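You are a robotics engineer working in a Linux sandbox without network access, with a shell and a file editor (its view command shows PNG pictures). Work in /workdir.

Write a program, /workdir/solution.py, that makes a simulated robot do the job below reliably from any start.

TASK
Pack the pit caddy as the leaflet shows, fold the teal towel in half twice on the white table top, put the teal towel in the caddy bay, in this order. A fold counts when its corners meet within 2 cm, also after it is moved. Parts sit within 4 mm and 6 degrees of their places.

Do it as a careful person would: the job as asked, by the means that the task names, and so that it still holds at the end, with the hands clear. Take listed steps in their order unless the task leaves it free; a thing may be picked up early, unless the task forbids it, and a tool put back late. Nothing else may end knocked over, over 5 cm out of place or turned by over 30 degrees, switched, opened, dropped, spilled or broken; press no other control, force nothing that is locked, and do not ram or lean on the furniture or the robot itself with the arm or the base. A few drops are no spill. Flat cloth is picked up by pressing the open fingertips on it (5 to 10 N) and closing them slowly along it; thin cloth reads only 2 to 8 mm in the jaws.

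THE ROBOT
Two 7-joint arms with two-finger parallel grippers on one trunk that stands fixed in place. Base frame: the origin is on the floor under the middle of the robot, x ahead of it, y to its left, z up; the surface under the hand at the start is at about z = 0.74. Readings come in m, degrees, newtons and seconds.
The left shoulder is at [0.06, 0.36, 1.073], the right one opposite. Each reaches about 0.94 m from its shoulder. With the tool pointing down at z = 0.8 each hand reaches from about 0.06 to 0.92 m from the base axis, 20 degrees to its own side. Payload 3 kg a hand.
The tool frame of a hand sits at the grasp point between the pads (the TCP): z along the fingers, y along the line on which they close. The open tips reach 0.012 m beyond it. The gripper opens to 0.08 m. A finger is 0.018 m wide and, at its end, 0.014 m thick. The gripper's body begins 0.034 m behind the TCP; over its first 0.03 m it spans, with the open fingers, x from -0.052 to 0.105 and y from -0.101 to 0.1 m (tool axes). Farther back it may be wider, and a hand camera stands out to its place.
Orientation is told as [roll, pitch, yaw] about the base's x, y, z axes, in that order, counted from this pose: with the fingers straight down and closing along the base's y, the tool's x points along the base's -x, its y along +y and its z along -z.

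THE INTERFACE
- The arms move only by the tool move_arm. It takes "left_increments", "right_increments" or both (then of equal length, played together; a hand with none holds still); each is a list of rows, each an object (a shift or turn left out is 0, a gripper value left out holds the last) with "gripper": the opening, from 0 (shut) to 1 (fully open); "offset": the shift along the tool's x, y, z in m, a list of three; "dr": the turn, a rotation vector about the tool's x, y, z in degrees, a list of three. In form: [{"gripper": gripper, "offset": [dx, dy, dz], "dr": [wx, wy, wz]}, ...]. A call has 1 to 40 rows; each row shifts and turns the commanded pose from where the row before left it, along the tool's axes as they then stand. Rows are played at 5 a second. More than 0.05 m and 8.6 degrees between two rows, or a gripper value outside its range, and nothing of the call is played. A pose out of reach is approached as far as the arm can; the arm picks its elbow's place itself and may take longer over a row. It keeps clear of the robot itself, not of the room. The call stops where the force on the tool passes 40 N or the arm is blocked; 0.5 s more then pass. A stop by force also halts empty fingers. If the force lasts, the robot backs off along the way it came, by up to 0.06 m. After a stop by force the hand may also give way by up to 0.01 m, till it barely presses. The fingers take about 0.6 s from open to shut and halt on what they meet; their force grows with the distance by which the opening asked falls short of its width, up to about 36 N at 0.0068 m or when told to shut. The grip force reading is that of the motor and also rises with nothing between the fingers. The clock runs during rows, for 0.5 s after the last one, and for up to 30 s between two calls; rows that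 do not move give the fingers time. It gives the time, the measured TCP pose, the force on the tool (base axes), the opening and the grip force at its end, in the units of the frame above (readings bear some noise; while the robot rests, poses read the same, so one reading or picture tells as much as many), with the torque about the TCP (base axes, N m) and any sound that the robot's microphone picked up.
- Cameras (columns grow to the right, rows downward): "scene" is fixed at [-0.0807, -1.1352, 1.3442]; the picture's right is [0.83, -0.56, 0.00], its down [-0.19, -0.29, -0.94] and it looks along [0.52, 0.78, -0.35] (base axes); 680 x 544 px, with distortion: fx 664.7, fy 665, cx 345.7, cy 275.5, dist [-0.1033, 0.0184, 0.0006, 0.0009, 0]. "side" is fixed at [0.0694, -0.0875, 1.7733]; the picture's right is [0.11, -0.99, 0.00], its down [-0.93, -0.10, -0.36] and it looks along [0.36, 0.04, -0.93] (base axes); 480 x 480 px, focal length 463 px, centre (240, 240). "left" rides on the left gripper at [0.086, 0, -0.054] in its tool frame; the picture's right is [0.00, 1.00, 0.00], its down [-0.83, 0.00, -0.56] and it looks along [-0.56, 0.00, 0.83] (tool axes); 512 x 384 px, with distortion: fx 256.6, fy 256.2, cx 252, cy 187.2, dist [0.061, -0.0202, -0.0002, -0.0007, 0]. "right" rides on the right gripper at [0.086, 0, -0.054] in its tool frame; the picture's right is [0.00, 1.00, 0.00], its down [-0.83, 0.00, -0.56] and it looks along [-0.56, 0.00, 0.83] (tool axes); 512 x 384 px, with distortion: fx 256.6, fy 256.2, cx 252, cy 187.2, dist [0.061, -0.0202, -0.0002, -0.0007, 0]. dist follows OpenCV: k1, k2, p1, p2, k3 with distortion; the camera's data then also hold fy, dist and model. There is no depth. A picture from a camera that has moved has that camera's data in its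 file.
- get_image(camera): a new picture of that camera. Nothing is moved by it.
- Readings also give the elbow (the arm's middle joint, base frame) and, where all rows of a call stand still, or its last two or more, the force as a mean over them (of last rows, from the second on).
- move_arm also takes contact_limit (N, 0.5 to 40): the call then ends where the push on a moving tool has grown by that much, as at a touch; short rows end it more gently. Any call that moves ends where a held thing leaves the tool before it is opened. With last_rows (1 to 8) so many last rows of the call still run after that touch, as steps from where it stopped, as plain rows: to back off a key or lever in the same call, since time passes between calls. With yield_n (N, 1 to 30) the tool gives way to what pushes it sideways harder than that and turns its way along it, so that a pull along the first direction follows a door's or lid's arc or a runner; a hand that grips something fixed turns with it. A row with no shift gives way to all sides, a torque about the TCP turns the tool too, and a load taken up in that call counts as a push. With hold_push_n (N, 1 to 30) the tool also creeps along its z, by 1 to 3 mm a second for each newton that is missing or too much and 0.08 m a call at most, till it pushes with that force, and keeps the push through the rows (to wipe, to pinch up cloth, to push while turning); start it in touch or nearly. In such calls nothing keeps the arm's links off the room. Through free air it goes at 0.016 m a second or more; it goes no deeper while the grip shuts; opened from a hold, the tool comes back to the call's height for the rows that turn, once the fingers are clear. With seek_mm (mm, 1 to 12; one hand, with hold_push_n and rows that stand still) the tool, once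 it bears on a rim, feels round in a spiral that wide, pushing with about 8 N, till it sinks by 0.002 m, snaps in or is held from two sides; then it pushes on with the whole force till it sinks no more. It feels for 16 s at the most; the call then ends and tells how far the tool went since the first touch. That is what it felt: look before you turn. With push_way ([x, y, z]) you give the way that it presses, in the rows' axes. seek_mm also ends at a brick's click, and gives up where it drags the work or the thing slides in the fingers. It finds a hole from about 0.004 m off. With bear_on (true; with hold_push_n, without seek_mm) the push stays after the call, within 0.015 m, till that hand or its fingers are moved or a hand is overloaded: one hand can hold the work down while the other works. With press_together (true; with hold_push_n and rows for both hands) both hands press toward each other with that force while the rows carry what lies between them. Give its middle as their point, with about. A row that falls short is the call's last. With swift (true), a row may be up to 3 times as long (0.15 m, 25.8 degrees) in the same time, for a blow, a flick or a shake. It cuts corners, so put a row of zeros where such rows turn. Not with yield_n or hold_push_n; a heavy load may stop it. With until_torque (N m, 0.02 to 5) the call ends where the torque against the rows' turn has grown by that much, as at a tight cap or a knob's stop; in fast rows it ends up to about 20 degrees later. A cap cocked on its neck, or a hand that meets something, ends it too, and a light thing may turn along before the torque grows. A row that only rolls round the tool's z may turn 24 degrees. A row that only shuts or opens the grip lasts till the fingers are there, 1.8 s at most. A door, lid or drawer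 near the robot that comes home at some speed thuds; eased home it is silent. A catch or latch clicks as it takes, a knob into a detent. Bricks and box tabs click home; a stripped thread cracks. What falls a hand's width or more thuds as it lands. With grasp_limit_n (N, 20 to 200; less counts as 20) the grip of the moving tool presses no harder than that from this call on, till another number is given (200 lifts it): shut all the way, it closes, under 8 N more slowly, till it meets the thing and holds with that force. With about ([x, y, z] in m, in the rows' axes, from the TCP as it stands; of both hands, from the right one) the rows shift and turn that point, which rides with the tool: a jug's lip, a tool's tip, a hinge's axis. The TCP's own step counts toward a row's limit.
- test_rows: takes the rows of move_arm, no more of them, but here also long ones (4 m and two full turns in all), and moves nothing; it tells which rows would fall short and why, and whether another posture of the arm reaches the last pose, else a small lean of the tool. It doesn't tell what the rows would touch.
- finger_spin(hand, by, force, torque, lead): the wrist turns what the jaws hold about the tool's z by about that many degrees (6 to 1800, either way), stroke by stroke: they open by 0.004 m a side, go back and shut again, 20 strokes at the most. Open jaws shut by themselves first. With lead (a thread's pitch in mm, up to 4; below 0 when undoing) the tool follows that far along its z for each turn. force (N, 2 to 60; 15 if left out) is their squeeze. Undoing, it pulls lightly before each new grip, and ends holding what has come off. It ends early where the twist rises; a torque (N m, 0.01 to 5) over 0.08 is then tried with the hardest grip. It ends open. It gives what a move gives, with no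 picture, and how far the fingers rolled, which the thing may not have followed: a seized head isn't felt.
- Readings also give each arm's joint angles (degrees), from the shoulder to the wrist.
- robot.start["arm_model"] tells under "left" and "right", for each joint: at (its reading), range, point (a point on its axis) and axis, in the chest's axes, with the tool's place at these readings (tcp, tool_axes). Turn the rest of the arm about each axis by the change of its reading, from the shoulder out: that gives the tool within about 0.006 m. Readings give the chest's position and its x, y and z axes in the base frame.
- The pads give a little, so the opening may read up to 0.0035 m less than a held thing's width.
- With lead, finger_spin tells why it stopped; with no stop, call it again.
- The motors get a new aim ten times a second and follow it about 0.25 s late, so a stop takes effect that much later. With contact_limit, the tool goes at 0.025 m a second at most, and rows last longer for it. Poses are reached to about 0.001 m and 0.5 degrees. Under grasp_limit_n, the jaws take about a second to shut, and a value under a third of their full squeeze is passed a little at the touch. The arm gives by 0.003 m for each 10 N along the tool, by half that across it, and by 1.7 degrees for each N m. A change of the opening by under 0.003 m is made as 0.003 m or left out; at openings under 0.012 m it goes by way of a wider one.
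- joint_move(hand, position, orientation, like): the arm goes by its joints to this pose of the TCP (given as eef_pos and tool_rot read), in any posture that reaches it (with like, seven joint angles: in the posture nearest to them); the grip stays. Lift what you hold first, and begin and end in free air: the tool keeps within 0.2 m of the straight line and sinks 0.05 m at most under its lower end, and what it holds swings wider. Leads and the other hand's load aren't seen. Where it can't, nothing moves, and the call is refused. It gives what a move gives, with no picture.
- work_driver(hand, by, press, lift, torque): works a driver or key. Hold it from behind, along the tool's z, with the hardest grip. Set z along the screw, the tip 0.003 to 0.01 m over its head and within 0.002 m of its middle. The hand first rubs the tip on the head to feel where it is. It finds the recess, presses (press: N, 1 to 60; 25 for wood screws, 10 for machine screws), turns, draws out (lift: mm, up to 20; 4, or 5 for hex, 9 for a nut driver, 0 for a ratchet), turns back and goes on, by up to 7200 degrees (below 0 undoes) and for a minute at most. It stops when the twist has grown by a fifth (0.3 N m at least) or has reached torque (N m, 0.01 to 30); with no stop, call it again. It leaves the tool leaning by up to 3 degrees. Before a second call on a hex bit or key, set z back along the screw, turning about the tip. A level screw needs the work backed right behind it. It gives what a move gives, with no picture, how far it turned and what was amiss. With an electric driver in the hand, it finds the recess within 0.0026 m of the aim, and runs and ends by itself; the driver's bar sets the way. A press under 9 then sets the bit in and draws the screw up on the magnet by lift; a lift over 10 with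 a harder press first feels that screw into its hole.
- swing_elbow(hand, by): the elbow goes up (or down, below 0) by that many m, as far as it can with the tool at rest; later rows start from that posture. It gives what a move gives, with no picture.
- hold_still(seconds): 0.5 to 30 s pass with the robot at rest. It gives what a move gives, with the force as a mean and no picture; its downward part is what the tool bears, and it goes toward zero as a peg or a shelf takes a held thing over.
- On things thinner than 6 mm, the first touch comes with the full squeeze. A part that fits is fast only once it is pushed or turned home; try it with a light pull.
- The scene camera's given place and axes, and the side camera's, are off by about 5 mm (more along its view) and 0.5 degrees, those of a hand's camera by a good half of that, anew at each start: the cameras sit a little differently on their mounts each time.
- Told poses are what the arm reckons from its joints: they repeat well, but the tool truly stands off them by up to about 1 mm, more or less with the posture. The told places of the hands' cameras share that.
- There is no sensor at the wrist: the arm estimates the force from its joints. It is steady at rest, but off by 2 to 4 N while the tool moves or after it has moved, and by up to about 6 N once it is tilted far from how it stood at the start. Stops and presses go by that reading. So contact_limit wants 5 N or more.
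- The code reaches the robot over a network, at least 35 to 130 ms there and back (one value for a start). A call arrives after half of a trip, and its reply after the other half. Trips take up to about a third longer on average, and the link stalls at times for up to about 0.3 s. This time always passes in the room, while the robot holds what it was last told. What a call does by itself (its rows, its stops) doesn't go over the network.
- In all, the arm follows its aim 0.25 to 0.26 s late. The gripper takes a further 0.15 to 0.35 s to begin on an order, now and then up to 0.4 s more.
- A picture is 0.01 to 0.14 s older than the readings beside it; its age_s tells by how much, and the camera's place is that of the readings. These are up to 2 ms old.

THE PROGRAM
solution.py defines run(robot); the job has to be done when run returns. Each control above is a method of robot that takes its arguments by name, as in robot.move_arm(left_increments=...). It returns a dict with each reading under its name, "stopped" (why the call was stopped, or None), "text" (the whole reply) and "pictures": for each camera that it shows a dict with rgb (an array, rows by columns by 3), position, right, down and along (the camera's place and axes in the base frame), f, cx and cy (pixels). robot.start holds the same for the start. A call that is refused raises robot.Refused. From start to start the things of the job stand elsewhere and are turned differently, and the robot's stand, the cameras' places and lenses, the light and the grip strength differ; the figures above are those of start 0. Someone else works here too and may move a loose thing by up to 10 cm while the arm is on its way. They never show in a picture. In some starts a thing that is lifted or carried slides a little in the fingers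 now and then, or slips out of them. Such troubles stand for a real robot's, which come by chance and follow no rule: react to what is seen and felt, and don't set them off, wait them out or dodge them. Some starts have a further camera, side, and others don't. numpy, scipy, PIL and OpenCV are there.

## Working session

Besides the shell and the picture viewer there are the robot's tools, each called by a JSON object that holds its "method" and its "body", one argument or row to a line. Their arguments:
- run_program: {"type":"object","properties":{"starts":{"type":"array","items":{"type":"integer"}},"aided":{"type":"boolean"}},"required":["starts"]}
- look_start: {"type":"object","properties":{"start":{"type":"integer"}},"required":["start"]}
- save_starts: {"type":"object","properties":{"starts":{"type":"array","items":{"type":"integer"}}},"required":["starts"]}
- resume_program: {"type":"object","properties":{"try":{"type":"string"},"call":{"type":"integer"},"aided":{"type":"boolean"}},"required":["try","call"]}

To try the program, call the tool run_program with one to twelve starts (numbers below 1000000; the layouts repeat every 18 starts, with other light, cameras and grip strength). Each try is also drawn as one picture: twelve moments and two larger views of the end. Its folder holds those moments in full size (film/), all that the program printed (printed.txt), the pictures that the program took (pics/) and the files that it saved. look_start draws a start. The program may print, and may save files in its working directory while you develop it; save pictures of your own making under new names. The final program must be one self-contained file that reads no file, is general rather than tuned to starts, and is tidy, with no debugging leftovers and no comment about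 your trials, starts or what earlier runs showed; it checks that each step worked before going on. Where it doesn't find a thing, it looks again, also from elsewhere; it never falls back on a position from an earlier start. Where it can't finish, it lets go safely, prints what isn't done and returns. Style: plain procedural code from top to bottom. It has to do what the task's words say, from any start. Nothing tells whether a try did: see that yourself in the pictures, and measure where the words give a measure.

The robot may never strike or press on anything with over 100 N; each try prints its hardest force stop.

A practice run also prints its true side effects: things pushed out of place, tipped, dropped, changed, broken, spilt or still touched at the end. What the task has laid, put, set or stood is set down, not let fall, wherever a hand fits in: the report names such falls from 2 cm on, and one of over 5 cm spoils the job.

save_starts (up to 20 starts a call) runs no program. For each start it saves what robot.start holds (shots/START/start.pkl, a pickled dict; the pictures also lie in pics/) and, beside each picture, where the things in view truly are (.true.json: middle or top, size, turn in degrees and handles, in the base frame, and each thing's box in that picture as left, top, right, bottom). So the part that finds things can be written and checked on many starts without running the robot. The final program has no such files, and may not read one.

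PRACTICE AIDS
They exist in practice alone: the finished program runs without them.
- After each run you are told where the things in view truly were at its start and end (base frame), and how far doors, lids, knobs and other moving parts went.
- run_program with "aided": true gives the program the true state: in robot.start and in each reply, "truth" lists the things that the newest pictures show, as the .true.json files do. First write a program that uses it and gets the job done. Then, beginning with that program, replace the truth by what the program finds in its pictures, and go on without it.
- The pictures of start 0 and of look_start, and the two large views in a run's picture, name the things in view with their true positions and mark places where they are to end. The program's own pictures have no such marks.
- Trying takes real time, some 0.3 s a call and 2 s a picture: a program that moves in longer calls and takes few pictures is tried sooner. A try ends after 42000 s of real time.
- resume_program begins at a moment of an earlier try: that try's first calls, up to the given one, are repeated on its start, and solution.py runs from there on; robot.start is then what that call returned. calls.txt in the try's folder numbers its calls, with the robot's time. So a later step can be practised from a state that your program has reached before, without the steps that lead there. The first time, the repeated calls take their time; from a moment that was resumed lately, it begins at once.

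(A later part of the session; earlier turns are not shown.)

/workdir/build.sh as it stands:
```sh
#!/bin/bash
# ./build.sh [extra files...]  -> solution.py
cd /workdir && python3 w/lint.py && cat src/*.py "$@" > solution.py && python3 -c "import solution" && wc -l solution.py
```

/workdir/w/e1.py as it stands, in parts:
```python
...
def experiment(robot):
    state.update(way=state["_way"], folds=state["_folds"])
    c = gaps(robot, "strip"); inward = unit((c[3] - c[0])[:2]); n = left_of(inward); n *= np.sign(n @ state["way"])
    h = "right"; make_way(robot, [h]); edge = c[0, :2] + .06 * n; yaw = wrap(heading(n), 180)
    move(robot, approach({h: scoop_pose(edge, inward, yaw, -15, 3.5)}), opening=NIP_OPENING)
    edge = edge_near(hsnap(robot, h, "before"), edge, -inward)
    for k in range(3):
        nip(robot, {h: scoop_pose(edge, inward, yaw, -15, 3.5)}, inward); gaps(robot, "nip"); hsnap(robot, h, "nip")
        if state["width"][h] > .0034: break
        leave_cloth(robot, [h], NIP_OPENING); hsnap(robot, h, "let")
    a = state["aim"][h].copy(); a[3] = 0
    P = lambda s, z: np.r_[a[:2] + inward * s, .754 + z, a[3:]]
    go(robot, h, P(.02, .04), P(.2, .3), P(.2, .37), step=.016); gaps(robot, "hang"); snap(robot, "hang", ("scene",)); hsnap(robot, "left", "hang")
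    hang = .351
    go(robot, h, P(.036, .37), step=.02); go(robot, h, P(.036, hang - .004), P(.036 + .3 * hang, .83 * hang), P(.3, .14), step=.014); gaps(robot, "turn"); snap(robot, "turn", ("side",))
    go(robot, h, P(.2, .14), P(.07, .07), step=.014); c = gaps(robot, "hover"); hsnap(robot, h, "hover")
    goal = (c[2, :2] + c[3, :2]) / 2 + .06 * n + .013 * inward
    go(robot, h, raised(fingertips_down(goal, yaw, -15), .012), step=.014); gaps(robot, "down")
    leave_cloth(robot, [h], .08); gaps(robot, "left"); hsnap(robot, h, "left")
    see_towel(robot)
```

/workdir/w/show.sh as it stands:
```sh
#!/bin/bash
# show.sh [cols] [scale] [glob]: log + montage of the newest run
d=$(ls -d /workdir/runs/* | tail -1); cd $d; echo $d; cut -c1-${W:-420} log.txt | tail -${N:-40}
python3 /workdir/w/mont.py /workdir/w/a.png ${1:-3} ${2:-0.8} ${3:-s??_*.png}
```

View /workdir/w/a.png

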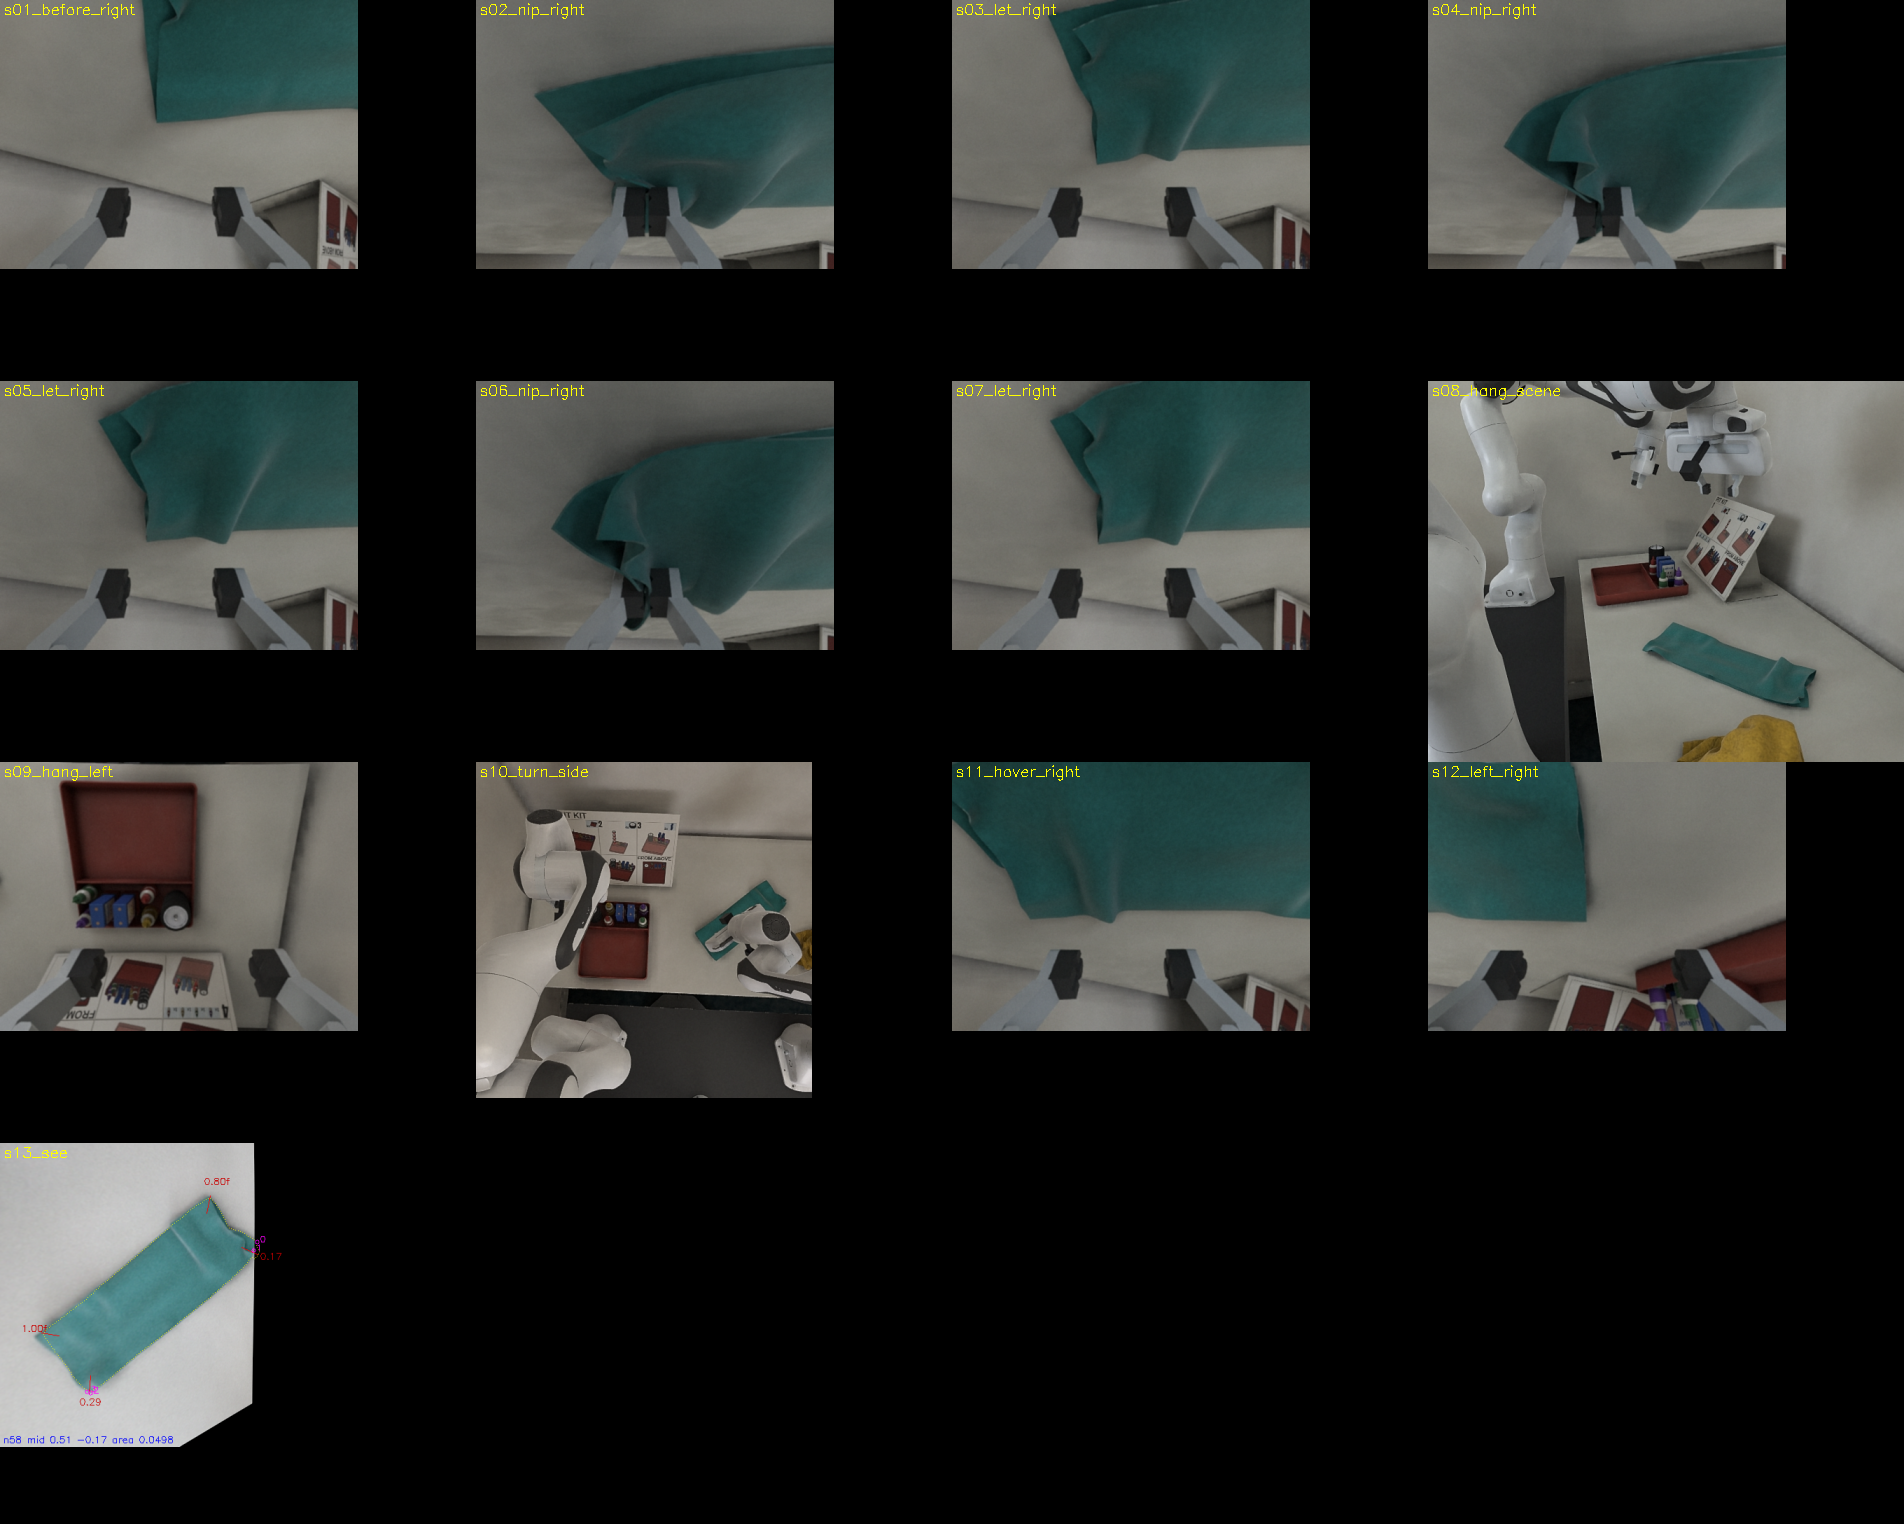

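```bash
cd /workdir; sed -i 's/-15, 3.5)}, inward); gaps/-15, 3.5)}); gaps/; s/> .0034: break/> .003 or k == 2: break/; s/; hsnap(robot, h, "let")//; s/; hsnap(robot, "left", "hang")//; s/snap(robot, "turn", ("side",))/snap(robot, "turn", ("scene",))/' w/e1.py; ./build.sh w/dev.py w/exp.py w/e1.py | tail -1
cat > w/mont.py <<'E'
import sys,cv2,numpy as np
out,cols,sc=sys.argv[1],int(sys.argv[2]),float(sys.argv[3]); ims=[]
W,H=int(512*sc),int(384*sc)
for f in sys.argv[4:]:
    im=cv2.imread(f)
    if 'scene' in f: im=im[170:500,200:640]
    k=min(W/im.shape[1],H/im.shape[0]); im=cv2.resize(im,None,fx=k,fy=k,interpolation=cv2.INTER_AREA)[:H,:W]
    c=np.zeros((H,W,3),np.uint8); c[:im.shape[0],:im.shape[1]]=im; cv2.putText(c,f[:-4],(3,13),0,.45,(0,255,255),1); ims.append(c)
while len(ims)%cols: ims.append(ims[0]*0)
cv2.imwrite(out,np.vstack([np.hstack(ims[i:i+cols]) for i in range(0,len(ims),cols)]))
E
```

```text
2373 solution.py
```

{"method": "resume_program", "body": {
  "try": "071_start27",
  "call": 553,
  "aided": true
}}

```text
start 27: the program ran to its end; ended at 914 s after 52 calls; force stops 0; side effects: none; picture: runs/073_start27/film.png
truly, at the start (base frame, m): white dish wheel middle [0.271, 0.147, 0.752], turned -86.0 degrees; white dish wheel middle [0.394, 0.13, 0.752], turned -109.0 degrees; white dish wheel middle [0.595, 0.062, 0.752], turned -1.0 degrees; white dish wheel middle [0.485, 0.068, 0.752], turned -14.0 degrees; red oil bottle middle [0.324, 0.05, 0.784], turned 107.0 degrees; yellow oil bottle middle [0.343, -0.082, 0.784], turned -135.0 degrees; green oil bottle middle [0.599, 0.227, 0.784], turned -31.0 degrees; purple oil bottle middle [0.398, 0.052, 0.784], turned -70.0 degrees; short race pack middle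 [0.519, -0.044, 0.788], turned -52.0 degrees; short race pack middle [0.424, -0.026, 0.788], turned -128.0 degrees; teal towel middle [0.687, -0.143, 0.761], its own corners [[0.659, -0.113, 0.741], [0.605, -0.196, 0.743], [0.79, -0.18, 0.741], [0.752, -0.027, 0.754]], 25% lying open; white table top top [0.55, -0.1, 0.74], turned -90.0 degrees; caddy bay top [0.358, 0.33, 0.744], turned -90.0 degrees; pit caddy middle [0.41, 0.33, 0.799], turned -90.0 degrees; leaflet middle [0.736, 0.327, 0.873], turned -90.0 degrees
truly, at the end (base frame, m): white dish wheel middle [0.503, 0.417, 0.806], turned -85.0 degrees; white dish wheel middle [0.503, 0.418, 0.831], turned 103.0 degrees; white dish wheel middle [0.503, 0.418, 0.781], turned 159.0 degrees; white dish wheel middle [0.503, 0.418, 0.756], turned -143.0 degrees; red oil bottle middle [0.477, 0.358, 0.788], turned 37.0 degrees; yellow oil bottle middle [0.529, 0.358, 0.788], turned 171.0 degrees; green oil bottle middle [0.478, 0.228, 0.788], turned -1.0 degrees; purple oil bottle middle [0.529, 0.228, 0.788], turned -104.0 degrees; short race pack middle [0.503, 0.272, 0.792], turned -90.0 degrees; short race pack middle [0.503, 0.314, 0.792], turned -90.0 degrees; teal towel middle [0.57, -0.199, 0.755], its own corners [[0.606, -0.287, 0.774], [0.595, -0.275, 0.788], [0.585, -0.298, 0.745], [0.635, -0.295, 0.746]], 22% lying open; white table top top [0.55, -0.1, 0.74], turned -90.0 degrees; caddy bay top [0.357, 0.33, 0.744], turned -90.0 degrees; yellow club t-shirt middle [0.425, -0.458, 0.776], its own corners (two of the hem, then the upper outer ends) [[0.346, -0.458, 0.742], [0.417, -0.447, 0.742], [0.472, -0.55, 0.741], [0.37, -0.375, 0.741]], the middle of its top edge [0.506, -0.47, 0.745], 19%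 lying open
strip 1-0 [-7. 18. 14.] 2-3 [ 5. -3.  0.] 3-0 [ -1. 391.  -1.] z [ 2. 16.  1.  1.] [0.0801, 0.0801]
nip 1-0 [ 1. 19. 18.] 2-3 [ 3. -2.  0.] 3-0 [  9. 396.  -3.] z [ 4. 22.  1.  1.] [0.0801, 0.0028]
nip 1-0 [-1. 12.  7.] 2-3 [ 4. -3.  0.] 3-0 [  8. 389. -18.] z [19. 26.  1.  1.] [0.0801, 0.0028]
nip 1-0 [ 3.  9. 14.] 2-3 [ 4. -5.  0.] 3-0 [ 15. 387. -11.] z [12. 26.  1.  1.] [0.0801, 0.0028]
hang 1-0 [-59.  46.   4.] 2-3 [18. -4.  7.] 3-0 [ -19.    7. -365.] z [367. 371.   9.   2.] [0.0801, 0.0028]
turn 1-0 [-65.  41.   8.] 2-3 [19. 30.  7.] 3-0 [ -31. -268. -137.] z [139. 147.   9.   2.] [0.0801, 0.0028]
hover 1-0 [-3. 11. 28.] 2-3 [19. 30.  6.] 3-0 [-33. -30. -69.] z [71. 99.  8.  2.] [0.0801, 0.0028]
down 1-0 [6. 6. 9.] 2-3 [39. 42.  2.] 3-0 [ -9. -19. -32.] z [42. 51. 12. 10.] [0.0801, 0.0028]
left 1-0 [ 1. 16. 14.] 2-3 [40. 30. -1.] 3-0 [-17. -25. -28.] z [34. 48.  5.  6.] [0.0801, 0.0798]
```

```bash
cd /workdir; grep -E "STOP|corner_near|TEXT|short|TRUE|Error" runs/073_start27/log.txt | cut -c1-200; N=0 w/show.sh 4 0.7
```

```text
  52  914.1 TRUE [ 0.606 -0.287  0.774  0.595 -0.275  0.788  0.585 -0.298  0.745  0.635 -0.295  0.746] [0.021 0.05  0.05  0.041 0.037 0.061]
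/workdir/runs/073_start27
```

View /workdir/w/a.png

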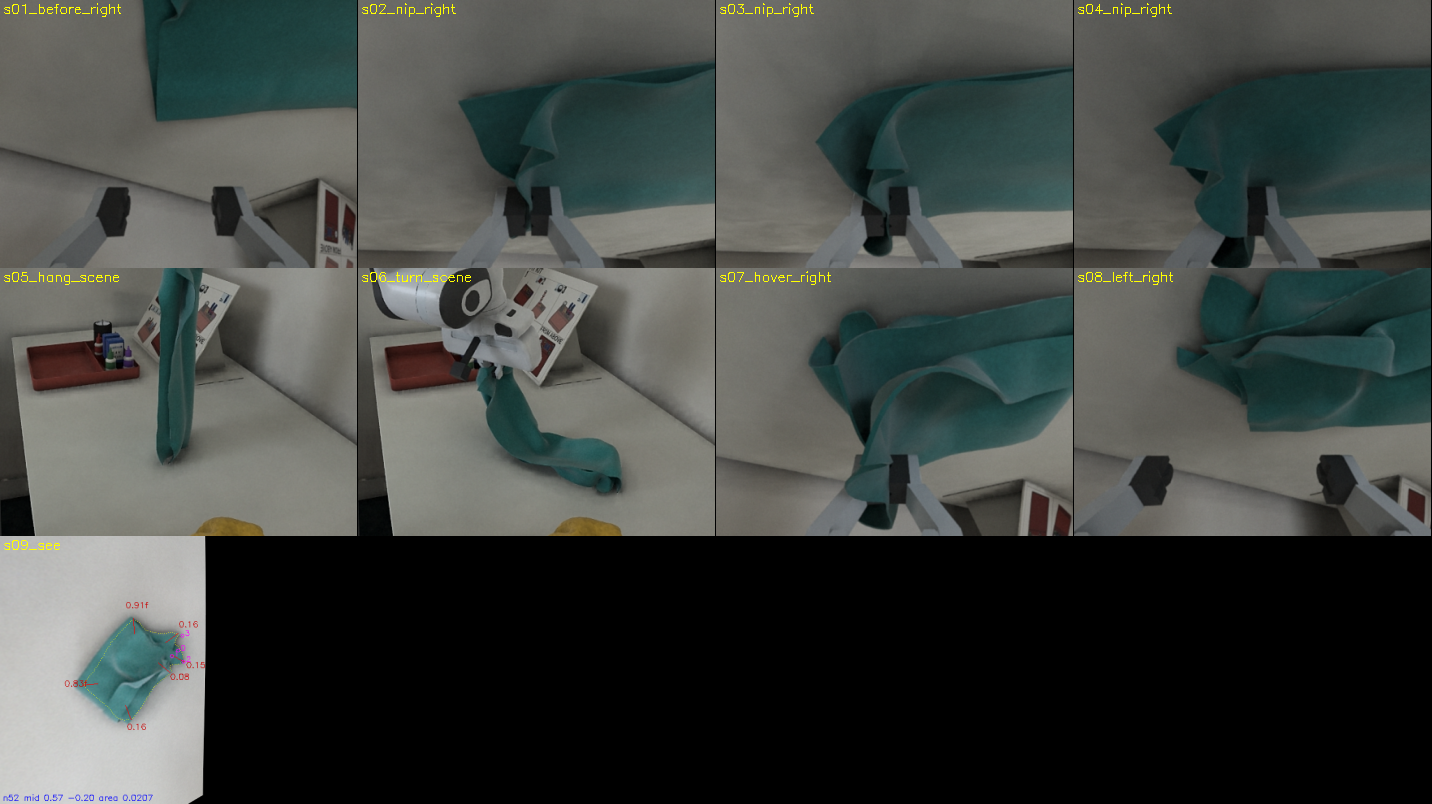

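```bash
cd /workdir; wc -l src/*.py; cat build.sh; ls w; ls runs 2>/dev/null | tail; ls
```

```text
   80 src/a_base.py
  201 src/b_cam.py
  179 src/c_move.py
  100 src/d_world.py
  280 src/e_find.py
  131 src/f_survey.py
  349 src/g_pack.py
  240 src/h_towel_see.py
  314 src/i_towel.py
  198 src/j_fold.py
   13 src/y_run.py
 2085 total
#!/bin/bash
# ./build.sh [extra files...]  -> solution.py
cd /workdir && python3 w/lint.py && cat src/*.py "$@" > solution.py && python3 -c "import solution" && wc -l solution.py
R.npy
a.png
aided1.py
armfit.py
b.png
cam.py
ck.py
dev.py
ds.pkl
ds.py
ds2.pkl
e1.py
e1_margin.py
e2.py
e3.py
e4.py
ed.py
exp.py
exp_arm.py
folds.py
lib.py
lint.py
lk.py
mont.py
nips.py
p1.py
p2.py
p3.py
p4.py
p5.py
p6.py
p7.py
padfit.py
picks.py
rounds.py
scene0.png
scene1.png
show.sh
side0.png
side1.png
sol_prev.py
spikes.py
src_bak_048
src_bak_057
src_bak_059
src_bak_064
src_bak_070
strip.py
t1.py
t10.py
t11.py
t12.py
t13.py
t14.py
t15.py
t16.py
t17.py
t18.py
t19.npy
t19.py
t2.py
t20.py
t3.py
t4.py
t5.py
t6.py
t7.py
t8.py
t9.py
tr.py
truth.py
064_start7
065_start27
066_start27
067_start27
068_start27
069_start27
070_start27
071_start27
072_start27
073_start27
build.sh
ckpt
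pics
runs
shots
solution.py
src
start0
w
```

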